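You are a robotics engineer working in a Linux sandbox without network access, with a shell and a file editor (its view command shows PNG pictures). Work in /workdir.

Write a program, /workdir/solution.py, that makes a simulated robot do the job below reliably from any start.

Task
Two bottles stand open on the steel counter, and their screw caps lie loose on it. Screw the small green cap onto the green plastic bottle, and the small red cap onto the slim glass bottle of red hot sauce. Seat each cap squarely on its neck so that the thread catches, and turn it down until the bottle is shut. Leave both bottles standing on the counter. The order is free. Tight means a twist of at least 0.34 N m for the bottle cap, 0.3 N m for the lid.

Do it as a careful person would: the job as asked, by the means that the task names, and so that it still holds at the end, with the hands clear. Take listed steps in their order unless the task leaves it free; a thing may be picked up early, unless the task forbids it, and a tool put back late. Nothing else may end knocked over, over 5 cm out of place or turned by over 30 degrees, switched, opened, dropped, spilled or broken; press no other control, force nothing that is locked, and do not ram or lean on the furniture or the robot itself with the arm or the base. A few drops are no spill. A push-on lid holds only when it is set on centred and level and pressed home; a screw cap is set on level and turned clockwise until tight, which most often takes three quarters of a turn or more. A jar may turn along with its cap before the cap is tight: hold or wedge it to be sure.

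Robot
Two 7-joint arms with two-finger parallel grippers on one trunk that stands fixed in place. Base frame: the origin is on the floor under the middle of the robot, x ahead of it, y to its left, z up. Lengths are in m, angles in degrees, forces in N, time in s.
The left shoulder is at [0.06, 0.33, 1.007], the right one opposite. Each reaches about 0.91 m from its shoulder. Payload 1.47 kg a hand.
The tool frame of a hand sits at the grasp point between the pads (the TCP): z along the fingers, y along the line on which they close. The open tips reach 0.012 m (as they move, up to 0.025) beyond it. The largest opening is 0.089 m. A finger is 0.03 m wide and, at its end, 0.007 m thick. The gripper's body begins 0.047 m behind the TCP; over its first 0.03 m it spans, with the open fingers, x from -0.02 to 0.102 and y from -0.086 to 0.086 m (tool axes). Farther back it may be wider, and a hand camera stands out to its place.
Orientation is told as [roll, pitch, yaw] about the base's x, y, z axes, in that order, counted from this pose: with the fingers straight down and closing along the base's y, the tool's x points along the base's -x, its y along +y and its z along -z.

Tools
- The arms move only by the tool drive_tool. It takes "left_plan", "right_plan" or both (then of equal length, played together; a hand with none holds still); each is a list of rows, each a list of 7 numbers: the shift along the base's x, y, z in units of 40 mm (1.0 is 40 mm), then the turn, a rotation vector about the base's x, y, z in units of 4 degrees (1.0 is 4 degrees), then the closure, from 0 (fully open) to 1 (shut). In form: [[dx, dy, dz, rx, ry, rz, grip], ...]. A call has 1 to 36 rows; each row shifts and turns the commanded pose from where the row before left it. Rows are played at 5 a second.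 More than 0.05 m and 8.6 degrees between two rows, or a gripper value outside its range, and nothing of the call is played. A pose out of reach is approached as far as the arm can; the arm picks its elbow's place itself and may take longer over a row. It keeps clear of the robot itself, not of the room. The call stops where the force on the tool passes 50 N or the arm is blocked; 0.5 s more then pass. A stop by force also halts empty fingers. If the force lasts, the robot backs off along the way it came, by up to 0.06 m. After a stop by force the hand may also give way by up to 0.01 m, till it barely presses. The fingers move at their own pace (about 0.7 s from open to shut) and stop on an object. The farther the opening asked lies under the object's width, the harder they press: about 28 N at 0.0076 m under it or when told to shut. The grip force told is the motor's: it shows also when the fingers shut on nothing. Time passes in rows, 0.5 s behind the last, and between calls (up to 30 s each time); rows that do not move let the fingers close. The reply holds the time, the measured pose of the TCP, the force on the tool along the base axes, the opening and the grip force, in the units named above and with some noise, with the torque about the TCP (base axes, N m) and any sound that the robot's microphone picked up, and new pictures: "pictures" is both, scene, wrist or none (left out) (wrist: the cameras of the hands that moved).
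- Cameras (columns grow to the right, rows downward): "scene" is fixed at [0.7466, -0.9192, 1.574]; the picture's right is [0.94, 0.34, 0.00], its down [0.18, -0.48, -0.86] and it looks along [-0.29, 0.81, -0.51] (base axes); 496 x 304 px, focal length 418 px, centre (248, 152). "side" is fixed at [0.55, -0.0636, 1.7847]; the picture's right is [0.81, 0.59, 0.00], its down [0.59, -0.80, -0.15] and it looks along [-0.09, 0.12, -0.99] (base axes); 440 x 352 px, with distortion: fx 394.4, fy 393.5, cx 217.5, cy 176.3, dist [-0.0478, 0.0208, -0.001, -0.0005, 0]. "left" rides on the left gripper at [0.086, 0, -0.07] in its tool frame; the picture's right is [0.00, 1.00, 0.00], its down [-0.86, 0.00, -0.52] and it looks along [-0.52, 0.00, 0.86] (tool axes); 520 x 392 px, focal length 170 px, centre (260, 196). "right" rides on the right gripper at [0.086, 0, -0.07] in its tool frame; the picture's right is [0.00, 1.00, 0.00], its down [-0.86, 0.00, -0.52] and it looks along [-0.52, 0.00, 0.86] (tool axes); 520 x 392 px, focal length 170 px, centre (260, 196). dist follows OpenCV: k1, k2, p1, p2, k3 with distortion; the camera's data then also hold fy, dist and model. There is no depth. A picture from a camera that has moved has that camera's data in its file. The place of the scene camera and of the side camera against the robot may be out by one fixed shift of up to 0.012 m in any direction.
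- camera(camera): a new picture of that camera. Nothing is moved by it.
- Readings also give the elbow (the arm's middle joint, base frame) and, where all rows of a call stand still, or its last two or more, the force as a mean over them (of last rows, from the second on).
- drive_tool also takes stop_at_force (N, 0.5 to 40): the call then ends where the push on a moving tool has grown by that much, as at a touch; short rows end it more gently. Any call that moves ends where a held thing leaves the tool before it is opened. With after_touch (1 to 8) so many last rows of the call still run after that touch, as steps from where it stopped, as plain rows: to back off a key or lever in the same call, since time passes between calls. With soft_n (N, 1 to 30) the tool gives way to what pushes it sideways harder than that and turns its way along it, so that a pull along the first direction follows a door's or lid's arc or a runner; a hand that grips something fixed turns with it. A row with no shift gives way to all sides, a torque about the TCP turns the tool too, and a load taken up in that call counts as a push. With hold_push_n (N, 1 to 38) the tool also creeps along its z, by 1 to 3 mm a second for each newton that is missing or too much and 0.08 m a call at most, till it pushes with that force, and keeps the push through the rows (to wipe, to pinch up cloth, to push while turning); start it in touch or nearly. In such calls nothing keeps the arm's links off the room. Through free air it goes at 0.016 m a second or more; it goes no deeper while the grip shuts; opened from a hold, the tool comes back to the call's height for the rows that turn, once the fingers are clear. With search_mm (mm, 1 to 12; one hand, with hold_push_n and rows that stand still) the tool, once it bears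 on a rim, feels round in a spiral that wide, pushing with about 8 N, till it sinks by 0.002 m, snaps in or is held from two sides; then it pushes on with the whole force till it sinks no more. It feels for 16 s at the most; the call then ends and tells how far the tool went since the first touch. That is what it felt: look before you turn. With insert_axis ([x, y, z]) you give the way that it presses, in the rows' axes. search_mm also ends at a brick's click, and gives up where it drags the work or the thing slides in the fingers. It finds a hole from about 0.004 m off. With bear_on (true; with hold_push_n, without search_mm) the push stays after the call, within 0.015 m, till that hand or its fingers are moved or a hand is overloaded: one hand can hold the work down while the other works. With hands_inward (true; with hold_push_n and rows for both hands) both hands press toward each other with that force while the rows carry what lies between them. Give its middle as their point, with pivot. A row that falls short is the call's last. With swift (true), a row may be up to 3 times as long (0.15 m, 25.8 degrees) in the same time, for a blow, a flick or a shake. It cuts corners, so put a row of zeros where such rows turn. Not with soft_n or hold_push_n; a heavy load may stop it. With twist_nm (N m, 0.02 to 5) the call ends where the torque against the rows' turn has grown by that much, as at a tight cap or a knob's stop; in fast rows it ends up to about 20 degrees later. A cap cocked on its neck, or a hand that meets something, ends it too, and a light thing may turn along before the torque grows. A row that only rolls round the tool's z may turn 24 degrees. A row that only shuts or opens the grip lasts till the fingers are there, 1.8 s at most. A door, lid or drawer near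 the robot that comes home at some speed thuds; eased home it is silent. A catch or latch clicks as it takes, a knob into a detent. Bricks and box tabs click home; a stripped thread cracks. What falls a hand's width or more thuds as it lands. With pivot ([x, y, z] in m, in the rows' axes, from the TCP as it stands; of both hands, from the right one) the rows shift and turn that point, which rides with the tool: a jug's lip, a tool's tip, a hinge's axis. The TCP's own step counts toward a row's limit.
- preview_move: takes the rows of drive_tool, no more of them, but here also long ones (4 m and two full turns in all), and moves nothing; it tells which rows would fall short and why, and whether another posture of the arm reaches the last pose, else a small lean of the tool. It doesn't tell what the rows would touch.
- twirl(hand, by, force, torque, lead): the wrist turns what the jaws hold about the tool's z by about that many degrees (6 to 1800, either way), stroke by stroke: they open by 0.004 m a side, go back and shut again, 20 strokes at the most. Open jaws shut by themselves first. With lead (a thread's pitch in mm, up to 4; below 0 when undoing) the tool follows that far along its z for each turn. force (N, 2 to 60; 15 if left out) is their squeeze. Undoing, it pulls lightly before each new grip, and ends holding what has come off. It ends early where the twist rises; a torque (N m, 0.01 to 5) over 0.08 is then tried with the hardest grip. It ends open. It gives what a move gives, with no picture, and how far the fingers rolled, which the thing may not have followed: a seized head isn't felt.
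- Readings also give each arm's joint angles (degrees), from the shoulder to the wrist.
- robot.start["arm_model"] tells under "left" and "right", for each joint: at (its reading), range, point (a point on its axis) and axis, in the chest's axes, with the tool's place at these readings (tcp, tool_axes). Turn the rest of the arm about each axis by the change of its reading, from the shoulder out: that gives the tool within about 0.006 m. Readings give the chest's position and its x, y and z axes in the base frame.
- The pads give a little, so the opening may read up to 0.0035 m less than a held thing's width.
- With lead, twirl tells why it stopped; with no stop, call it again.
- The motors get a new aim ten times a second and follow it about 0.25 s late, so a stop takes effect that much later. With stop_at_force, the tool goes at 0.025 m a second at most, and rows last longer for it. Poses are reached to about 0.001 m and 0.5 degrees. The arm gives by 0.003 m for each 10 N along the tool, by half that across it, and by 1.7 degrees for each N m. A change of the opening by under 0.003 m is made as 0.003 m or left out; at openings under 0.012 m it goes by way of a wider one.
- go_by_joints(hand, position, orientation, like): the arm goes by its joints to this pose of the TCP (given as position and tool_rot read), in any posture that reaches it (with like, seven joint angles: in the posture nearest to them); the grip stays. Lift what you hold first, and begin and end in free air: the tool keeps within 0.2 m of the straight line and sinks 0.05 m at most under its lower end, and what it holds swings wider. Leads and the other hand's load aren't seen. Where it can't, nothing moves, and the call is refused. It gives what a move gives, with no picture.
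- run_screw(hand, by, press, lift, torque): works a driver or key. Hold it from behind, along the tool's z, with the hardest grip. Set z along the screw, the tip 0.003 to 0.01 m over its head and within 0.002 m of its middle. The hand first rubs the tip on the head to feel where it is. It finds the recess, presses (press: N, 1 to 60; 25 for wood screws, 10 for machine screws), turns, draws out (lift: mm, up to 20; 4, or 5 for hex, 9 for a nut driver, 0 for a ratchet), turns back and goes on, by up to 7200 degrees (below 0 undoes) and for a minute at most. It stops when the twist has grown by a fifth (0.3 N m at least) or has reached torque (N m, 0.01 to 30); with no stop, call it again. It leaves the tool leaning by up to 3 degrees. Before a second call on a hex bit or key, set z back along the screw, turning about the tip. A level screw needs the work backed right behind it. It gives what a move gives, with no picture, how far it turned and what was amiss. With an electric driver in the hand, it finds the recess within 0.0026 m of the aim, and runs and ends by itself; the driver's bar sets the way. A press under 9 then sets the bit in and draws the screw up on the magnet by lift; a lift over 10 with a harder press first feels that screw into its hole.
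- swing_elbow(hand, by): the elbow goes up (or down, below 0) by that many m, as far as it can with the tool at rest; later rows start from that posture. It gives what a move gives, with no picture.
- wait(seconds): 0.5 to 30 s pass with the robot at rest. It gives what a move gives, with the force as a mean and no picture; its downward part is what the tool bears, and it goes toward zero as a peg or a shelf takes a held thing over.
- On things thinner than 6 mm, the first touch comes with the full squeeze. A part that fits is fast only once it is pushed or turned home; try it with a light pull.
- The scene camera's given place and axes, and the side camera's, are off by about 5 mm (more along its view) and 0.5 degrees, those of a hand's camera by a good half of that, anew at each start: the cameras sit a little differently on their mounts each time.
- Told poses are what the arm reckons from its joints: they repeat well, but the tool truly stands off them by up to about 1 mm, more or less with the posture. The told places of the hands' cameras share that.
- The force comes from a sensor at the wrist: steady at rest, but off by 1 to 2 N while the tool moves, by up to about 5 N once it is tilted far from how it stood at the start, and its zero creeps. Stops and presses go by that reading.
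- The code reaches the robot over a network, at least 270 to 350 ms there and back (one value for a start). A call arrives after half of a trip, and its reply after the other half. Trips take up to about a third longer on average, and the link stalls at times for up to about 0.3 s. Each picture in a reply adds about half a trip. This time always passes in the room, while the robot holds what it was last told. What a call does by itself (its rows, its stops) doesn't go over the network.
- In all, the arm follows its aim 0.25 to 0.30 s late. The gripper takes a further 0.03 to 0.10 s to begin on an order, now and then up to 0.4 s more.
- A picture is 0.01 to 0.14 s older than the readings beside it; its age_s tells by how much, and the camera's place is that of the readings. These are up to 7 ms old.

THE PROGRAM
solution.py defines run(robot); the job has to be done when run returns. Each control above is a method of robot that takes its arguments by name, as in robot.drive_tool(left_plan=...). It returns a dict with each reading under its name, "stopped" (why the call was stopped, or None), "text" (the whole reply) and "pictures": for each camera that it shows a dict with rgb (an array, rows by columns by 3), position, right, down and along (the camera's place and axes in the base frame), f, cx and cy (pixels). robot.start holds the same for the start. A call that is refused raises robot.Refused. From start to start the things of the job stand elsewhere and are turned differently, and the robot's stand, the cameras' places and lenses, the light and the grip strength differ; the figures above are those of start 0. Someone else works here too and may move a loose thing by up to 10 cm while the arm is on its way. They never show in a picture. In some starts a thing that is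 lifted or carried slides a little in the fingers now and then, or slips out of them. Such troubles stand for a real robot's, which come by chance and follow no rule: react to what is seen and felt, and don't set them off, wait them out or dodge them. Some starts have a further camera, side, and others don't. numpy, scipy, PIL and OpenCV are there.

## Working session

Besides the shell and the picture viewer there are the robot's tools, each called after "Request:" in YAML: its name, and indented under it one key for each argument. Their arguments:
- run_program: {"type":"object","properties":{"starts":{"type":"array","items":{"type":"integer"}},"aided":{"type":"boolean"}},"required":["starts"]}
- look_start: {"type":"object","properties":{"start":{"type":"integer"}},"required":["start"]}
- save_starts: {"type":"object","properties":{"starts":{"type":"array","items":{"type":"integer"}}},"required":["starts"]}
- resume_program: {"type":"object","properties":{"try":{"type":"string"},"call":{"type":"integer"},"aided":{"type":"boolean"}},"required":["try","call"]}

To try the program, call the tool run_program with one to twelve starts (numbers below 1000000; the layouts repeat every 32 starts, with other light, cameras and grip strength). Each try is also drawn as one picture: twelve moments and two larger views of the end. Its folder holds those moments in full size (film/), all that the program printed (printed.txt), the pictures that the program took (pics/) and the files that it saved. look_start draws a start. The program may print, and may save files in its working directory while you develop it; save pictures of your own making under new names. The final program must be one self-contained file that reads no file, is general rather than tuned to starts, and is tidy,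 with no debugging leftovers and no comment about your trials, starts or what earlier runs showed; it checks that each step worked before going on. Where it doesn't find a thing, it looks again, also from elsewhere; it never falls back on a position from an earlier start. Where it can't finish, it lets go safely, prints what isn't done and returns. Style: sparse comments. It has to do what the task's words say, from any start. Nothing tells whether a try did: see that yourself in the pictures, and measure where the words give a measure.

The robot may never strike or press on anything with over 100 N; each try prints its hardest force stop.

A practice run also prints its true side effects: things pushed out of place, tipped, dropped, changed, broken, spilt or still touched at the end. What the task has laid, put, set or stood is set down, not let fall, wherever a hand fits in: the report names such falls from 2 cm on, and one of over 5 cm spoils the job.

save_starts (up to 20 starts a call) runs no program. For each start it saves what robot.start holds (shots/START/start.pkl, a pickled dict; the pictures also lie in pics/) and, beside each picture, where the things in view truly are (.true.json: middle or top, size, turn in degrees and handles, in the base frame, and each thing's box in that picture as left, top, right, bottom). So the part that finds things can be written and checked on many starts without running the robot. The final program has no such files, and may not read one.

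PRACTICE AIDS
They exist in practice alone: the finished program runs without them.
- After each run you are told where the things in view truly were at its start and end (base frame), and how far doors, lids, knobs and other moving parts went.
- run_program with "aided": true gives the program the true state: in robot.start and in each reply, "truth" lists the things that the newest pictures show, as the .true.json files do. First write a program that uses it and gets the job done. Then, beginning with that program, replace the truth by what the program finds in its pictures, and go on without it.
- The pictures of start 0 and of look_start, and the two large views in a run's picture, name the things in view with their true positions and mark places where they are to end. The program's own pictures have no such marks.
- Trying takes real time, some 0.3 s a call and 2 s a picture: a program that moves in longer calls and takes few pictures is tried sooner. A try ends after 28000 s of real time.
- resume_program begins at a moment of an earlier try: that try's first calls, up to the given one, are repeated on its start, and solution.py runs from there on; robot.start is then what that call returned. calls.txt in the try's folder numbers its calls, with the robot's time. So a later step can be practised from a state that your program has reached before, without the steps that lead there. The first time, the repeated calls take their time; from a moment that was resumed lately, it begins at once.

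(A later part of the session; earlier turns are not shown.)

```bash
cd /workdir; cat src/1_base.py src/2_plan.py
```

```text
"""Screws the green cap onto the lime bottle and the red cap onto the hot sauce bottle.

One hand holds a bottle from the side and watches its neck, while the other
takes the cap from above, seats it and turns it tight.
"""
import warnings
from contextlib import contextmanager
from copy import copy
from dataclasses import dataclass, replace
from functools import lru_cache, partial
from itertools import islice, product

import cv2
import numpy as np
from numpy.linalg import norm
from scipy.ndimage import gaussian_filter1d, map_coordinates
from scipy.spatial.transform import Rotation

UP = np.array([0.0, 0.0, 1.0])
DOWN = np.diag([-1.0, 1.0, -1.0])
OTHER = {"left": "right", "right": "left"}
SIDE = {"left": 1, "right": -1}
COUNTER = 0.80
OPEN = 0.089
PICK_OPENING = 0.046
TWIRL_OPENING = 0.040
BACK = 0.09  # a side grip begins this far behind the bottle
RISE = 0.19  # and this much higher
DEEP = 0.004  # a held bottle's axis lies this far beyond the TCP
ABOVE = 0.23  # a pick begins this far over the cap
LOW = 0.04  # the hand tilts this far over the cap
TILTS = (-33, 55)  # a cap is tipped over by taking it at the first and setting it down at the second
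HOVER = 0.03  # height of a carried cap over the rim
AWAY = 0.06  # the hand leaves the neck by this much before it swings
LIFTS = (0.004, 0.028)  # a bottle is carried just off the counter, or over a cap
ASTRAY = 0.035  # a bottle that was moved farther is put back
CLEAR = 0.008
STATIONS = ((0.42, 0.22, -20), (0.58, 0.19, 180), (0.44, 0.22, 180), (0.58, 0.40, 180), (0.42, 0.42, -45))  # x, y, yaw
PROBES = (0, 0.0012, -0.0012, 0.0001)  # offsets along the pads at which the cap is tried
ROUNDS = 6
REGION = ((0.30, -0.60), (0.82, 0.60))  # the part of the counter that the hands can work on
STEP = 0.0002  # spacing of the samples across an outline
SURE = 0.3  # the least quality of a fit that is believed


class Trouble(Exception):
    """A step did not work; the job starts over from a fresh look."""


@dataclass(frozen=True)
class Thing:
    """A round thing and its coloured parts, given by (height, radius) pairs from its foot up."""
    name: str
    colour: str
    profile: tuple
    paint: tuple
    plain: float = 0.5  # how well its colour must follow its shape in a picture

    @property
    def height(self):
        return self.profile[-1][0]

    @property
    def radius(self):
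        return max(r for _, r in self.profile)

    def balls(self, foot):
        """Spheres (centre, radius) that cover the thing."""
        if self.height < 2 * self.radius:
            return np.array([np.r_[foot + 0.003 * UP, 0.019]])
        z = np.linspace(0.8 * self.radius, self.height - 0.01, 13)
        r = np.maximum(np.interp(z, *zip(*self.profile)) + 0.001, 0.017)
        return np.c_[foot + z[:, None] * UP, r]


@dataclass(frozen=True)
class Pair:
    bottle: Thing
    cap: Thing
    neck: tuple  # the coloured part by which the neck is measured
    glass: tuple  # the part that distorts what is behind it
    hold_height: float
    hold_dip: float
    hold_width: float
    seated: float  # how far the cap's edge lies under the rim before it is turned
    shut: float  # the same when it is tight
    tight: float

    def grip_point(self, foot, R):
        return foot + self.hold_height * UP - DEEP * R[..., 2] * (1, 1, 0)

    def hover_point(self, foot):
        return foot + (self.bottle.height + HOVER + tip_reach(2 * self.cap.radius)) * UP


LIME = ((0, 0.026), (0.031, 0.031), (0.057, 0.0326), (0.094, 0.0307), (0.104, 0.0271), (0.117, 0.0218),
        (0.127, 0.0106), (0.143, 0.0108))
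SAUCE = ((0.005, 0.0222), (0.078, 0.0222), (0.0781, 0.0186), (0.091, 0.0186))
RING = ((0.1634, 0.0133), (0.1667, 0.0133))
PAIRS = (
    Pair(Thing("green bottle", "green", LIME, (LIME,)),
         Thing("green cap", "green", ((0, 0.0146), (0.0162, 0.0146)), (((0, 0.0137), (0.016, 0.014)),)),
         neck=LIME[4:], glass=(), hold_height=0.071, hold_dip=4, hold_width=0.064, seated=0.010, shut=0.013, tight=0.34),
    Pair(Thing("hot sauce bottle", "red", ((0, 0.023), (0.088, 0.023), (0.135, 0.0105), (0.183, 0.0115)), (SAUCE, RING), 0.35),
         Thing("red cap", "red", ((0, 0.014), (0.0183, 0.014)), (((0, 0.0131), (0.0172, 0.0127)),)),
         neck=RING, glass=((0.1675, 0.0125), (0.183, 0.0125)), hold_height=0.089, hold_dip=3, hold_width=0.0455,
         seated=0.0115, shut=0.0143, tight=0.30),
)


def unit(v):
    return v / (norm(v, axis=-1, keepdims=True) + 1e-12)


def rot_of(angles):
    return Rotation.from_euler("xyz", angles, degrees=True).as_matrix() @ DOWN


def angles_of(R):
    with warnings.catch_warnings():
        warnings.simplefilter("ignore")
        return Rotation.from_matrix(R @ DOWN.T).as_euler("xyz", degrees=True)


def top_rot(yaw, tilt=0):
    """Fingers down; a tilt raises the camera's side."""
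    return rot_of(np.stack(np.broadcast_arrays(0, tilt, yaw), -1))


def side_rot(yaw, dip):
    """Fingers level along yaw, with the camera on top."""
    return rot_of([0, 90 - dip, yaw + 180])


def tip_reach(width):
    """How far the finger tips stand out beyond the TCP."""
    return np.sqrt(0.055 ** 2 - (width / 2 - 0.009) ** 2) - 0.030


def pick_point(foot, R=DOWN):
    """The TCP at which the fingers stand on the counter round a cap."""
    depth = (0.015 * np.abs(R[..., 2, :1]) - 0.018) / R[..., 2, 2:]
    return foot + 0.018 * UP + (depth - tip_reach(PICK_OPENING)) * R[..., 2]


def at_height(p, z):
    return p * (1, 1, 0) + z * UP


def apart(a, b):
    """The gap between two sets of spheres."""
    return (norm(a[:, None, :3] - b[:, :3], axis=-1) - a[:, 3:] - b[:, 3]).min(initial=1.0)


class Arm:
    """Kinematics of one arm, for many postures at once."""

    def __init__(self, start, hand):
        model = start["arm_model"][hand]
        chest, origin = np.array(start["chest axes"], float).T, np.array(start["chest position"], float)
        axes = np.array(model["axis"]) @ chest.T
        self.side = SIDE[hand]
        self.zero = np.radians(model["at"])
        self.low, self.high = np.radians(model["range"]).T
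        self.points = np.array(model["point"]) @ chest.T + origin
        self.axes = axes / norm(axes, axis=1)[:, None]
        self.cross = np.array([np.cross(np.eye(3), a) for a in self.axes])
        self.tcp = chest @ model["tcp"] + origin
        self.R = Rotation.from_matrix(chest @ np.array(model["tool_axes"]).T).as_matrix()

    def forward(self, q):
        """TCP, tool axes, joint points and joint axes."""
        d = (q - self.zero)[..., None, None]
        turns = np.eye(3) + np.sin(d) * self.cross + (1 - np.cos(d)) * (self.cross @ self.cross)
        R, t, points, axes = np.eye(3) + 0 * turns[..., 0, :, :], 0.0, [], []
        for i in range(7):
            points.append(R @ self.points[i] + t)
            axes.append(R @ self.axes[i])
            R = R @ turns[..., i, :, :]
            t = points[i] - R @ self.points[i]
        return R @ self.tcp + t, R @ self.R, np.stack(points, -2), np.stack(axes, -2)

    def inverse(self, p, R, q, rounds=12):
        """Postures near q with the same elbow swing; NaN where the pose is out of reach."""
        q = np.array(q, float)
        lost = np.isnan(q).any(-1)
        q[lost] = self.zero
        for _ in range(rounds):
            at, rot, points, axes = self.forward(q)
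            miss = np.concatenate([p - at, 0.3 * Rotation.from_matrix(R @ rot.swapaxes(-1, -2)).as_rotvec()], -1)
            off = norm(miss, axis=-1)
            if off.max() < 2e-4:
                break
            J = np.concatenate([np.cross(axes, at[..., None, :] - points), 0.3 * axes], -1)
            J[..., 2, :] = 0
            step = (J @ np.linalg.solve(J.swapaxes(-1, -2) @ J + 2e-4 * np.eye(6), miss[..., None]))[..., 0]
            q += step / np.maximum(1, np.abs(step).max(-1, keepdims=True) / 0.4)
        q[lost | (off > 1e-3)] = np.nan
        return q

    def posture(self, p, R, swing=0.0):
        """Elbow-up postures for the given poses."""
        level = R[..., 2, 2] > -0.5
        wrist = p - 0.25 * R[..., 2] - self.points[0]
        bearing = -self.side * np.degrees(np.arctan2(wrist[..., 1], wrist[..., 0]))
        seed = np.stack(np.broadcast_arrays(bearing - 0.85 * swing, 20, swing, 110, 180 * level, 65, 180 * level), -1)
        q = self.inverse(p, R, np.radians(seed), rounds=30)
        return (q + np.pi) % (2 * np.pi) - np.pi

    def slack(self, q):
        """Degrees to the nearest joint limit, stretched elbow or straight wrist."""
        room = np.minimum(q - self.low, self.high - q).min(-1)
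        room = np.minimum(room, np.minimum(q[..., 3] - np.radians(46), q[..., 5] - np.radians(10)))
        return np.nan_to_num(np.degrees(room), nan=-99.0)


@lru_cache(maxsize=None)
def hand_shape(width):
    """Boxes that cover the gripper in the tool frame, and points along their edges."""
    y, tip = width / 2, tip_reach(width)
    boxes = [((-0.027, -0.047, -0.075), (0.027, 0.047, -0.047)), ((-0.038, -0.052, -0.15), (0.038, 0.052, -0.075)),
             ((-0.06, -0.022, -0.125), (-0.035, 0.022, -0.078)), ((0.07, -0.016, -0.08), (0.103, 0.016, -0.06)),
             ((0.075, -0.016, -0.1), (0.113, 0.016, -0.072)), ((0.035, -0.006, -0.125), (0.085, 0.006, -0.09))]
    finger = [(y, y + 0.011, tip - 0.035, tip), (y, y + 0.024, tip - 0.05, tip - 0.035),
              (y, y + 0.034, tip - 0.066, tip - 0.05), (0.0, 0.066 + 0.45 * y, -0.1, tip - 0.066)]
    for inner, outer, back, front in finger:
        boxes += [((-0.016, inner, back), (0.016, outer, front)), ((-0.016, -outer, back), (0.016, -inner, front))]
    points = [p for low, high in boxes
              for p in product(*(np.linspace(a, b, int((b - a) / 0.025) + 2) for a, b in zip(low, high)))]
    return np.array(boxes), np.array(points)


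class Body:
    """The room that an arm and its hand take up in one posture."""

    def __init__(self, arm, q, width):
        self.q = q
        self.p, self.R, at, axes = arm.forward(q)
        self.boxes, points = hand_shape(round(width, 3))
        self.points = np.c_[points @ self.R.T + self.p, np.zeros(len(points))]
        forearm = at[5] + axes[4] * ((at[3] - at[5]) @ axes[4])
        housing = at[5] + 0.06 * arm.side * axes[5]
        heel = at[6] - 0.11 * self.R[:, 2]
        links = [(at[1], at[3], 0.09, 9), (at[3], forearm, 0.08, 3), (forearm, at[5], 0.06, 10),
                 ((forearm + at[5]) / 2, housing, 0.055, 6), (housing, at[5], 0.055, 3), (at[5], heel, 0.05, 3),
                 (heel, at[6], 0.046, 4)]
        self.balls = np.vstack([np.linspace((*a, r), (*b, r), count) for a, b, r, count in links])

    def hand_gap(self, balls):
        local = (balls[:, :3] - self.p) @ self.R
        beyond = np.maximum(self.boxes[:, None, 0] - local, local - self.boxes[:, None, 1])
        return (norm(np.maximum(beyond, 0), axis=-1) - balls[:, 3]).min(initial=1.0)

    def gap(self, balls, other=None):
        """Distance to the spheres and to the other arm, whose elbow may drift a little."""
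        gap = min(self.hand_gap(balls), apart(self.balls, balls))
        if other:
            gap = min(gap, min(self.gap(other.balls), other.hand_gap(self.balls)) - 0.015)
            if norm(self.p - other.p) < 0.35:
                gap = min(gap, self.hand_gap(other.points))
        return gap

    def lowest(self):
        return min(self.points[:, 2].min(), (self.balls[:, 2] - self.balls[:, 3]).min())


@dataclass
class Pick:
    """How a hand stands round a cap, and how it carries the cap away."""
    hand: str
    yaw: float
    tilt: float
    bodies: list  # from the counter up into free air
    height: float = 0.0
    spin: float = 0.0
    over: Body = None  # in free air above where the cap goes


@dataclass
class Shift:
    """A cap's move to another place on the counter, and how it will lie there."""
    cap: Thing
    pick: Pick
    release: Pick
    place: np.ndarray
    top: np.ndarray


@dataclass
class Hold:
    """A side grip on a bottle, the place it takes the bottle to, and the other hand's part."""
    pair: Pair
    hand: str
    yaw: float
    R: np.ndarray
    cost: float
    way: np.ndarray  # postures from the grip back and up into free air
    place: np.ndarray = None
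    lift: float = 0.0
    body: Body = None
    pick: Pick = None


def spread(places, gap):
    """The places in their order, less those that lie near an earlier one."""
    kept = []
    for place in places:
        if all(norm(place - other) > gap for other in kept):
            kept.append(place)
    return kept


class Planner:
    """Chooses grips and ways that keep clear of the things and of the other arm."""

    def __init__(self, start):
        self.arms = {hand: Arm(start, hand) for hand in OTHER}
        self.parked = {hand: Body(arm, arm.posture(np.array([0.30, 0.60 * arm.side, 1.15]), top_rot(-60 * arm.side)), OPEN)
                       for hand, arm in self.arms.items()}
        self.at = {}
        self.top = {}  # where the closed end of a cap points, if not up
        self.free = np.zeros((2, 2))

    def note(self, found):
        """Takes in new places; the counter counts as bare in the stretch that the things first spanned."""
        if found and not self.at:
            feet = np.array(list(found.values()))[:, :2]
            self.free = np.array([feet.min(0) - (0.005, 0.12), feet.max(0) + (0.005, 0.12)])
            self.cap_line = feet[-1, 0]
        self.at.update(found)

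    def obstacles(self, *but):
        return np.vstack([np.empty((0, 4))] + [t.balls(foot) for t, foot in self.at.items() if t not in but])

    def clearance(self, hand, postures, width, balls, other=None):
        arm = self.arms[hand]
        if arm.slack(np.array(postures)).min() < 3:
            return -1.0
        return min(Body(arm, q, width).gap(balls, other or self.parked[OTHER[hand]]) for q in postures)

    def swing_is_clear(self, hand, q, balls, other=None):
        """Whether the arm can go by its joints between its park and this posture."""
        park = self.parked[hand].q
        way = [Body(self.arms[hand], q, OPEN) for q in np.linspace(park, q, int(np.abs(q - park).max() / 0.2) + 5)]
        return all(b.lowest() > COUNTER + 0.1 and b.gap(balls, other or self.parked[OTHER[hand]]) > 0.015 for b in way)

    def is_free(self, places):
        return ((places[..., :2] > self.free[0]) & (places[..., :2] < self.free[1])).all(-1)

    def room(self, thing, places):
        """How far the places are from all other things."""
        return np.min([norm(places - p, axis=-1) for t, p in self.at.items() if t != thing], axis=0, initial=1.0)

    def places(self, thing):
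        """The thing's own place, then the vacant ones."""
        foot, steps = self.at[thing], np.arange(-0.3, 0.31, 0.025)
        places = at_height(foot + np.array([(x, y, 0) for x in steps for y in steps]), COUNTER)
        vacant = self.is_free(places) & (self.room(thing, places) > 0.11) & (norm(places - foot, axis=1) > 0.01)
        return np.vstack([foot, places[vacant]])

    def way_out(self, hand, point, R, q):
        way = [q]
        for back, up in ((BACK / 2, 0), (BACK, 0), (BACK, RISE / 3), (BACK, 2 * RISE / 3), (BACK, RISE)):
            way.append(self.arms[hand].inverse(point - back * R[..., 2] + up * UP, R, way[-1]))
        return np.array(way)

    def side_grips(self, hand, pair):
        """The best posture for each direction from which the hand can take the bottle."""
        arm, balls = self.arms[hand], self.obstacles(pair.bottle)
        yaws, swings = np.meshgrid(np.arange(-85.0, 86, 5), np.arange(-45.0, 46, 15), indexing="ij")
        R = np.array([side_rot(yaw, pair.hold_dip) for yaw in yaws.flat])
        point = pair.grip_point(self.at[pair.bottle], R)
        ways = self.way_out(hand, point, R, arm.posture(point, R, swings.ravel()))
        slack = arm.slack(ways).min(0).reshape(yaws.shape)
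        costs = 0.04 * np.maximum(0, 22 - slack) + 0.003 * np.abs(swings) + 0.003 * np.abs(yaws)
        holds = []
        for i in np.ravel_multi_index((range(len(yaws)), costs.argmin(1)), yaws.shape):
            if slack.flat[i] < 6 or Body(arm, ways[0, i], OPEN).lowest() < COUNTER + CLEAR:
                continue
            gap = self.clearance(hand, ways[:, i], OPEN, balls)
            if gap > CLEAR and self.swing_is_clear(hand, ways[-1, i], self.obstacles()):
                holds.append(Hold(pair, hand, yaws.flat[i], R[i], costs.flat[i] + 40 * max(0, 0.03 - gap), ways[:, i]))
        return holds

    def carry(self, hold, place):
        """The hold with the bottle taken straight to place, if nothing is in the way there or out."""
        pair, arm, lift = hold.pair, self.arms[hold.hand], 0.0
        foot, balls, way = self.at[pair.bottle], self.obstacles(pair.bottle), hold.way[:1]
        if norm(place - foot) > 0.005:
            feet = np.linspace(foot, place, int(norm(place - foot) / 0.025) + 2)
            for lift in LIFTS:
                gaps = [apart(pair.bottle.balls(f + lift * UP), balls) for f in feet]
                if min(gaps[1:]) > min(CLEAR, gaps[0]):
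                    break
            else:
                return None
            way = arm.inverse(pair.grip_point(feet, hold.R), hold.R, np.tile(way, (len(feet), 1)))
            if self.clearance(hold.hand, way, 2 * pair.bottle.radius, balls) < CLEAR:
                return None
            out = self.way_out(hold.hand, pair.grip_point(place, hold.R), hold.R, way[-1])
            if self.clearance(hold.hand, out, OPEN, balls) < CLEAR:
                return None
            if not self.swing_is_clear(hold.hand, out[-1], np.vstack([balls, pair.bottle.balls(place)])):
                return None
        body = Body(arm, way[-1], 2 * pair.bottle.radius)
        return replace(hold, place=place, lift=lift, body=body, cost=hold.cost + 1.5 * (lift > LIFTS[0]))

    def picks(self, hand, foot, balls, tilt=0, yaws=range(-180, 180, 15)):
        """Ways to come down over a cap and to stand round it, upright or tilted."""
        arm, R = self.arms[hand], top_rot(yaws)
        way = [arm.posture(pick_point(foot) + ABOVE * UP, R)]
        steps = [(up, 0) for up in np.linspace(ABOVE, LOW, 4)[1:]] + [(LOW, tilt * k / 3) for k in (1, 2, 3) if tilt]
        for up, angle in [*steps, (0, tilt)]:
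            R = top_rot(yaws, angle)
            way.insert(0, arm.inverse(pick_point(foot, R) + up * UP, R, way[0]))
        way = np.array(way)
        fit = (arm.slack(way).min(0) > 3) & (np.abs(way[..., 6]).max(0) < np.radians(160))
        picks = [Pick(hand, yaws[i], tilt, [Body(arm, q, PICK_OPENING) for q in way[:, i]]) for i in np.flatnonzero(fit)]
        return [pick for pick in picks if min(b.gap(balls) for b in pick.bodies) > CLEAR]

    def route(self, pick, over, heights, balls, other=None):
        """The pick with the lowest carry that takes its cap to below a posture, if there is one."""
        arm, start = self.arms[pick.hand], pick.bodies[-1]
        spin = arm.side * (over.q[6] - over.q[0] - start.q[6] + start.q[0])
        parts = np.linspace(0, 1, int(norm(over.p - start.p) / 0.03 + abs(spin) / 0.4) + 3)[:, None]
        R = Rotation.from_rotvec(parts * spin * UP).as_matrix() @ start.R
        for height in heights if self.swing_is_clear(pick.hand, start.q, balls, other) else ():
            line = at_height(start.p + parts * (over.p - start.p), height - 0.012)  # the cap may hang low
            way = arm.inverse(line, R, start.q + parts * (over.q - start.q))
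            if self.clearance(pick.hand, way, 0.03, balls, other) > CLEAR:
                return replace(pick, height=height, spin=np.degrees(spin), over=over)
        return None

    def over_neck(self, hold):
        """The other hand's posture high over the neck, if it has room to twirl there."""
        pair, hand = hold.pair, OTHER[hold.hand]
        arm, point = self.arms[hand], pair.hover_point(hold.place)
        for R in (top_rot(hold.yaw + 180), top_rot(hold.yaw)):
            q = arm.posture(point, R)
            if arm.slack(q) > 6 and abs(q[6]) < np.radians(130):
                low = arm.inverse(point - (HOVER + pair.seated) * UP, R, q)
                sweep = [np.r_[low[:6], roll] for roll in np.radians(range(-165, 180, 30))]
                balls, away = self.obstacles(pair.bottle, pair.cap), arm.inverse(point + AWAY * UP, R, q)
                if (self.clearance(hand, sweep + [away], TWIRL_OPENING, balls, hold.body) > 0.002
                        and self.swing_is_clear(hand, away, np.vstack([balls, pair.bottle.balls(hold.place)]), hold.body)):
                    return Body(arm, away, OPEN)
        return None

    def fetch(self, hold, picks):
        """The hold with the pick that best brings the cap over the held bottle."""
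        pair = hold.pair
        balls = np.vstack([self.obstacles(pair.bottle, pair.cap), pair.bottle.balls(hold.place)])
        gaps = [p.bodies[0].gap(balls, hold.body) for p in picks]
        over = self.over_neck(hold) if max(gaps) > CLEAR else None
        if over is None:
            return None
        costs = [40 * max(0, 0.03 - gap) + 0.15 * abs(p.bodies[0].q[6] - over.q[6]) for p, gap in zip(picks, gaps)]
        for i in [i for i in np.argsort(costs) if gaps[i] > CLEAR][:6]:
            if min(b.gap(balls, hold.body) for b in picks[i].bodies) > CLEAR:
                pick = self.route(picks[i], over, over.p[2] - np.array([0.055, 0.03, 0]), balls, hold.body)
                if pick:
                    return replace(hold, pick=pick, cost=hold.cost + costs[i])
        return None

    def capping(self, pair, tries=500):
        """The cheapest way to hold the bottle and bring its cap."""
        foot, cap, options = self.at[pair.bottle], self.at[pair.cap], []
        places = self.places(pair.bottle)
        places = places[norm(places - cap, axis=1) > 0.11]
        for hand in OTHER:
            picks = self.picks(OTHER[hand], cap, self.obstacles(pair.bottle, pair.cap))
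            if not picks or not len(places):
                continue
            elbows = self.arms[OTHER[hand]].posture(pair.hover_point(places), np.tile(DOWN, (len(places), 1, 1)))[:, 3]
            for hold, place in product(self.side_grips(hand, pair), places[np.nan_to_num(elbows) > np.radians(53)]):
                far = norm(place - foot)
                options.append((hold.cost + 0.4 * (far > 0) + 5 * far, hold, place, picks))
        best = None
        for cost, hold, place, picks in sorted(options, key=lambda option: option[0])[:tries]:
            if best and best.cost < cost + 0.25:
                break
            hold = self.carry(replace(hold, cost=cost), place)
            hold = hold and self.fetch(hold, picks)
            if hold and (not best or hold.cost < best.cost):
                best = hold
        return best

    def shifts(self, cap, tipping):
        """Ways to take a cap to a vacant place, as it lies or tipped a quarter turn towards upright."""
        foot, top, balls = self.at[cap], self.top.get(cap, UP), self.obstacles(cap)
        yaws, tilts = range(-180, 180, 15), (TILTS if tipping else (0, 0))
        if abs(top[2]) < 0.5:
            yaws, tilts = np.degrees(np.arctan2(-top[1], -top[0])) + np.array([0] if tipping else [0, 180]), (0, tilts[1])
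        if tilts[0] and not self.is_free(foot):
            return
        picks = {hand: self.picks(hand, foot, balls, tilts[0], yaws) for hand in OTHER}
        places = self.places(cap)[1:]
        costs = norm(places - foot, axis=1) + 2 * np.abs(places[:, 0] - self.cap_line) - 2 * np.minimum(self.room(cap, places), 0.2)
        for place, hand in product(spread(places[np.argsort(costs)], 0.07), (hand for hand in OTHER if picks[hand])):
            arm = self.arms[hand]
            releases = self.picks(hand, place, balls, tilts[1])
            ease = {id(p): min(40, arm.slack(np.array([b.q for b in p.bodies])).min()) / 40
                    + min(0.04, p.bodies[0].gap(balls)) / 0.02 for p in picks[hand] + releases}
            ways = sorted(product(picks[hand], releases), key=lambda way: 0.15 * abs(way[0].bodies[-1].q[6] - way[1].bodies[-1].q[6])
                          - ease[id(way[0])] - ease[id(way[1])])
            for pick, release in ways[:6]:
                over = release.bodies[-1]
                pick = self.route(pick, over, over.p[2] - np.array([0.17, 0.09, 0]), balls)
                if pick and self.swing_is_clear(hand, over.q, balls):
                    turned = top_rot(release.yaw, pick.tilt + 90 * tipping) @ top_rot(pick.yaw, pick.tilt).T @ top
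                    yield Shift(cap, pick, release, place, turned)
                    break

    def advance(self, pair, tries=500):
        """Caps the bottle, or tips its cap if that does not lie upright."""
        if pair.cap in self.top:
            return next(self.shifts(pair.cap, tipping=True), None)
        return self.capping(pair, tries)

    def imagine(self, thing, place, top=None):
        ahead = copy(self)
        ahead.at, ahead.top = {**self.at, thing: place}, dict(self.top)
        if thing in self.top:
            ahead.top[thing] = top
        return ahead

    def fetching(self, pair):
        """A move of the cap after which the work on this pair can advance."""
        for shift in islice(self.shifts(pair.cap, tipping=False), 8):
            if self.imagine(pair.cap, shift.place, shift.top).advance(pair, tries=150):
                return shift
        return None

    def clearing(self, pair, lift, helps):
        """A move of either bottle after which the planner finds what helps this pair."""
        options = []
        for moved in (p for p in PAIRS if p.bottle in self.at):
            holds = sorted((h for hand in OTHER for h in self.side_grips(hand, moved)), key=lambda h: h.cost)
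            for place in self.places(moved.bottle)[1:] if holds else ():
                room = min(0.25, self.room(moved.bottle, place))
                options.append((0.3 * norm(place - self.at[moved.bottle]) - room, holds, place))
        tried = []
        for _, holds, place in sorted(options, key=lambda option: option[0]):
            if any(h is holds and norm(place - p) < 0.06 for h, p in tried):
                continue
            move = next(filter(None, (self.carry(hold, place) for hold in holds)), None)
            if move and move.lift <= lift:
                tried.append((holds, place))
                if helps(self.imagine(move.pair.bottle, place), pair):
                    return move
        return None

    def steps(self, pairs):
        """Candidates for the next step, from the most direct to the most roundabout."""
        direct = [step for step in map(self.advance, pairs) if step]
        yield from sorted(direct, key=lambda step: getattr(step, "cost", 0))
        yield from (self.clearing(pair, LIFTS[0], partial(Planner.advance, tries=150)) for pair in pairs)
        yield from map(self.fetching, pairs)
        yield from (self.clearing(pair, LIFTS[1], partial(Planner.advance, tries=150)) for pair in pairs)
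        yield from (self.clearing(pair, LIFTS[1], Planner.fetching) for pair in pairs)

    def next_step(self, pairs):
        return next(filter(None, self.steps(pairs)), None)

    def homing(self, pair, place):
        """A move that puts the bottle back."""
        holds = sorted((h for hand in OTHER for h in self.side_grips(hand, pair)), key=lambda h: h.cost)
        return next(filter(None, (self.carry(hold, place) for hold in holds)), None)
```

```bash
cd /workdir; cat src/3_see.py
```

```text
def lathe(profile, foot, axis=UP):
    """The convex pieces of a round thing, each given by its corners."""
    across = unit(np.cross(axis, (0.6, 0.48, 0.64)))
    angles = np.radians(range(0, 360, 10))[:, None]
    circle = np.cos(angles) * across + np.sin(angles) * np.cross(axis, across)
    rings = [foot + z * axis + r * circle for z, r in profile]
    return [np.vstack(pair) for pair in zip(rings, rings[1:])]


def middle(thing, foot, top):
    """The centre of a thing that stands on an end or lies on its side."""
    return foot + (thing.height / 2 if abs(top[2]) > 0.5 else thing.radius) * UP


def painted(thing, foot, top=UP):
    base = middle(thing, foot, top) - thing.height / 2 * top
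    return [piece for profile in thing.paint for piece in lathe(profile, base, top)]


class View:
    """A hand camera's picture, and the hand's pose when it was taken."""

    def __init__(self, picture, p, R, width, mount):
        self.p, self.R, self.width, self.mount = p, R, width, mount
        self.axes = np.array([picture[name] for name in ("right", "down", "along")], float)
        self.f, self.centre = picture["f"], np.array([picture["cx"], picture["cy"]]) - 0.5
        rgb = np.asarray(picture["rgb"], float) + 1
        r, g, b = cv2.split(rgb / np.median(rgb / rgb.mean(2, keepdims=True), axis=(0, 1)))
        self.level = level = np.maximum(r, g) + 60
        self.tints = {"red": np.maximum(0, r - np.maximum(2 * g - b, b)) / level,
                      "green": np.maximum(0, g - np.maximum(r, b)) / level, "dark": -(r + g + b) / 500}

    @property
    def eye(self):
        return self.p + self.R @ self.mount

    def project(self, points):
        local = (points - self.eye) @ self.axes.T
        return self.centre + self.f * local[..., :2] / np.maximum(local[..., 2:], 0.005)

    def pixel_size(self, points):
        return max(0.005, np.mean((points - self.eye) @ self.axes[2])) / self.f

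    def tint(self, colour, points):
        x, y = np.moveaxis(self.project(points), -1, 0)
        return map_coordinates(self.tints[colour], [y, x], order=1, mode="nearest")

    def chroma(self, colour, points):
        x, y = np.moveaxis(self.project(points), -1, 0)
        return map_coordinates(self.tints[colour] * self.level, [y, x], order=1, mode="nearest")

    def shows(self, points):
        return (np.abs(self.project(points) - self.centre) < self.centre).all()

    def fingers(self, near, far, thickness, half=0.0146):
        """Boxes round both fingers, between two distances from their tips."""
        y, tip = self.width / 2, tip_reach(self.width) - 0.0015
        return [self.p + np.array(list(product((-half, half), (s * y, s * (y + thickness)), (tip - near, tip - far)))) @ self.R.T
                for s in (-1, 1)]

    def hand(self):
        """Pieces that cover what the camera sees of its own gripper."""
        palm = self.p + np.array(list(product((-0.03, 0.028), (-0.1, 0.1), (-0.08, -0.045)))) @ self.R.T
        return [*self.fingers(-0.001, 0.035, 0.012, 0.016), *self.fingers(0.03, 0.08, 0.035, 0.018), palm]

    def cone(self, piece):
        """The corners on a piece's outline, and the outward normals of the planes of sight between them."""
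        ring = piece[cv2.convexHull(self.project(piece).astype(np.float32), returnPoints=False).ravel()]
        ring = np.vstack([ring, ring[:1]])
        normals = unit(np.cross(ring[:-1] - self.eye, ring[1:] - self.eye))
        return ring, normals * np.sign(normals @ (self.eye - piece.mean(0)))[:, None]

    def outline(self, pieces, screens=()):
        """Points on the visible outline of the pieces, with their outward normals."""
        cones, points, normals = [self.cone(piece) for piece in pieces], [], []
        for ring, planes in cones:
            run = np.r_[0, np.cumsum(norm(np.diff(self.project(ring), axis=0), axis=1))]
            marks = np.linspace(0, run[-1], int(np.clip(run[-1] / 1.5, 16, 200)), endpoint=False)
            part, i = np.modf(np.interp(marks, run, range(len(run))))
            i = np.minimum(i.astype(int), len(planes) - 1)
            points.append(ring[i] + part[:, None] * (ring[i + 1] - ring[i]))
            normals.append(planes[i])
        points, normals = np.vstack(points), np.vstack(normals)
        pixels = self.project(points)
        seen = (np.abs(pixels - self.centre) < self.centre - 3).all(1)
        for _, planes in cones + [self.cone(screen) for screen in screens]:
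            seen &= ((points + 0.0005 * normals - self.eye) @ planes.T).max(1) > 0
        return points[seen], normals[seen]

    def edges(self, colour, points, normals, steps):
        """How sharply the colour ends, up to so many steps to either side of each point."""
        offsets = STEP * np.arange(-steps, steps + 1)
        tint = self.tint(colour, points[:, None] + offsets[:, None] * normals[:, None])
        blur = 0.8 * max(1.0, self.pixel_size(points) / STEP)
        fall = -3 * blur * gaussian_filter1d(tint, blur, order=1, mode="nearest")
        return fall / (np.abs(fall).max(1, keepdims=True) + 0.05)

    def mask(self, pieces):
        mask = np.zeros(self.tints["dark"].shape, np.uint8)
        for piece in pieces:
            cv2.fillConvexPoly(mask, cv2.convexHull(np.int32(16 * self.project(piece))), 1, shift=4)
        return mask

    def likeness(self, pieces, colour, screens):
        """How much of the pieces is in sight, how well the colour follows their shape, and how strong it is."""
        inside, free = self.mask(pieces), self.mask([*screens, *self.hand()]) == 0
        near = free & (cv2.distanceTransform(1 - inside, cv2.DIST_L2, 3) < 0.012 / self.pixel_size(pieces[0]))
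        shape, tint = inside[near] > 0, self.tints[colour][near]
        if min(shape.sum(), (~shape).sum()) < 15 or (np.abs(self.project(pieces[0]) - self.centre) > self.centre).any():
            return 0.0, 0.0, 0.0
        agreement = np.mean((shape - shape.mean()) * tint) / (shape.std() * (tint.std() + 0.01))
        return (shape.sum() / inside.sum()) ** 2, agreement, tint[shape].mean()


def fit(trace, colour, spans):
    """Shifts an outline, within the spans, onto the edges of a colour; gives the shift and the fit's quality.

    trace(shift) lists the shifted outline in each view as (view, points, normals, normals in the shift's axes).
    """
    shift, spans, quality = np.zeros(3), np.array(spans, float), 0.0
    for _ in range(3):
        traces = [parts for parts in trace(shift) if len(parts[1]) > 8]
        if not traces:
            return shift, 0.0
        reach = norm(spans, axis=1)
        steps = int((norm(reach) + 0.003) / STEP)
        edges = np.vstack([view.edges(colour, points, normals, steps) for view, points, normals, _ in traces])
        normals, rows = np.vstack([parts[3] for parts in traces]), np.arange(len(edges))
        best, scale, count = np.zeros(3), 1.0, 25 if len(spans) < 3 else 13
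        while scale * reach.max() > STEP / 2:
            shifts = best + np.array(list(product(np.linspace(-scale, scale, count), repeat=len(spans)))) @ spans
            part, i = np.modf(np.clip(steps + shifts @ normals.T / STEP, 0, 2 * steps - 0.01))
            i = i.astype(int)
            scores = (edges[rows, i] * (1 - part) + edges[rows, i + 1] * part).mean(1)
            best, quality, scale, count = shifts[scores.argmax()], scores.max(), 3 * scale / count, 9
        shift, spans = shift + best, spans * np.minimum(1, 0.002 / reach)[:, None]
    return shift, quality


def match(views, pieces, colour, spans, screens=()):
    """Fits a thing's coloured pieces, which the screens and the fingers may partly hide."""
    def trace(shift):
        for view in views:
            points, normals = view.outline([p + shift for p in pieces], [*screens, *view.hand()])
            yield view, points, normals, normals
    return fit(trace, colour, spans)


def calibrate(views):
    """Corrects a camera's place on its hand by the fingers that it sees."""
    def trace(shift):
        for view in views:
            tips = [piece + view.R @ shift for piece in view.fingers(0, 0.03, 0.0074)]
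            points, normals = view.outline(tips)
            x, _, z = ((points - view.p) @ view.R - shift - (0, 0, tip_reach(view.width))).T
            clear = (z > -0.011) | ((z > -0.028) & (x < -0.014))
            yield view, points[clear], normals[clear], normals[clear] @ view.R
    shift, quality = fit(trace, "dark", 0.012 * np.eye(3))
    if quality > SURE:
        views[0].mount -= shift


def blobs(view, thing):
    """The places on the counter where patches of the thing's colour and size would put it."""
    _, _, stats, pixels = cv2.connectedComponentsWithStats((view.tints[thing.colour] > 0.1).astype(np.uint8))
    rays = np.c_[(pixels[1:] - view.centre) / view.f, np.ones(len(pixels) - 1)] @ view.axes
    height = thing.paint[0][-1][0]
    depth = (COUNTER + height / 2 - view.eye[2]) / np.minimum(rays[:, 2], -0.01)
    feet = at_height(view.eye + depth[:, None] * rays, COUNTER)
    size = stats[1:, cv2.CC_STAT_AREA] * (depth / view.f) ** 2 / (2 * thing.radius * max(height, 2 * thing.radius))
    return feet[(size > 0.1) & (size < 3) & ((feet[:, :2] > REGION[0]) & (feet[:, :2] < REGION[1])).all(1)]


def search(views, thing, others):
    """Where on the counter the thing is, if the views agree on a place."""
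    screens = [piece for other, foot in others.items() for piece in lathe(other.profile, foot)]
    tried, found = [], [(0.0, None)]
    for foot in np.vstack([blobs(view, thing) for view in views]):
        if any(norm(foot - other) < 0.01 for other in tried):
            continue
        tried.append(foot)
        shift, quality = match(views, painted(thing, foot), thing.colour, thing.radius * np.eye(3)[:2], screens)
        pieces = painted(thing, foot + shift)
        weight, agreement, tint = np.transpose([view.likeness(pieces, thing.colour, screens) for view in views])
        likeness = weight @ agreement / (weight.sum() + 0.5) * min(1, 5 * tint.max())
        if likeness > thing.plain and quality > SURE:
            found.append((likeness * quality, foot + shift))
    return max(found, key=lambda pair: pair[0])[1]


def fullness(views, cap, centre, end):
    """How colourful the middle of this end of a cap looks beside its edge; a hollow makes it less than 1."""
    total, weights = 0.95 * 0.02, 0.02
    for view in views:
        face = centre + cap.height / 2 * end
        inner, outer = (lathe(((0, r * cap.radius),) * 2, face, end)[0] for r in (0.35, 0.88))
        facing = unit(view.eye - face) @ end
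        if facing > 0.2 and view.shows(outer):
            inner, outer = (view.chroma(cap.colour, ring).mean() for ring in (inner, outer))
            weight = (facing * 0.001 / view.pixel_size(face)) ** 2
            total, weights = total + weight * min(1.3, inner / (outer + 1)), weights + weight
    return total / weights


def attitude(views, cap, foot):
    """Where a cap lies, and where its closed end points."""
    tops = [UP] + [np.array([np.cos(a), np.sin(a), 0]) for a in np.radians(range(0, 180, 12))]
    fits = [match(views, painted(cap, foot, top), cap.colour, 0.009 * np.eye(3)[:2]) for top in tops]
    (shift, _), top = max(zip(fits, tops), key=lambda pair: pair[0][1])
    centre = middle(cap, foot + shift, top)
    return foot + shift, max(top, -top, key=lambda end: fullness(views, cap, centre, end))


def locate(view, thing, guess, top):
    """The foot of a thing that stands near the guess, or None."""
    shift, quality = match([view], painted(thing, guess, top), thing.colour, 0.012 * np.eye(3)[:2])
    return guess + shift if quality > SURE else None


def locate_rim(view, pair, foot):
    """The middle of the held bottle's mouth as the holder sees it, or None."""
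    glass = lathe(pair.glass, foot)
    shift, quality = match([view], lathe(pair.neck, foot), pair.bottle.colour, np.diag([0.006, 0.006, 0.004]), glass)
    return foot + shift + pair.bottle.height * UP if quality > SURE else None


def sideways(view, pair, foot, screens):
    """How far the bottle, seen from above, stands off its guessed place across the line of sight; or None."""
    pieces = lathe(pair.bottle.paint[-1], foot)
    ray = unit(pieces[-1].mean(0) - view.eye)
    across = unit(np.cross(ray, UP))
    spans = [0.005 * across, 0.005 * np.cross(ray, across), 0.012 * ray]
    shift, quality = match([view], pieces, pair.bottle.colour, spans, [*lathe(pair.glass, foot), *screens])
    return shift @ across * across if quality > SURE else None


def locate_cap(view, cap, guess, play):
    """The middle of the cap's lower edge, or None; its distance from the holder's camera is taken as guessed."""
    shift, quality = match([view], painted(cap, guess), cap.colour, [0.005 * view.R[:, 1], play * UP])
    return guess + shift if quality > SURE else None
```

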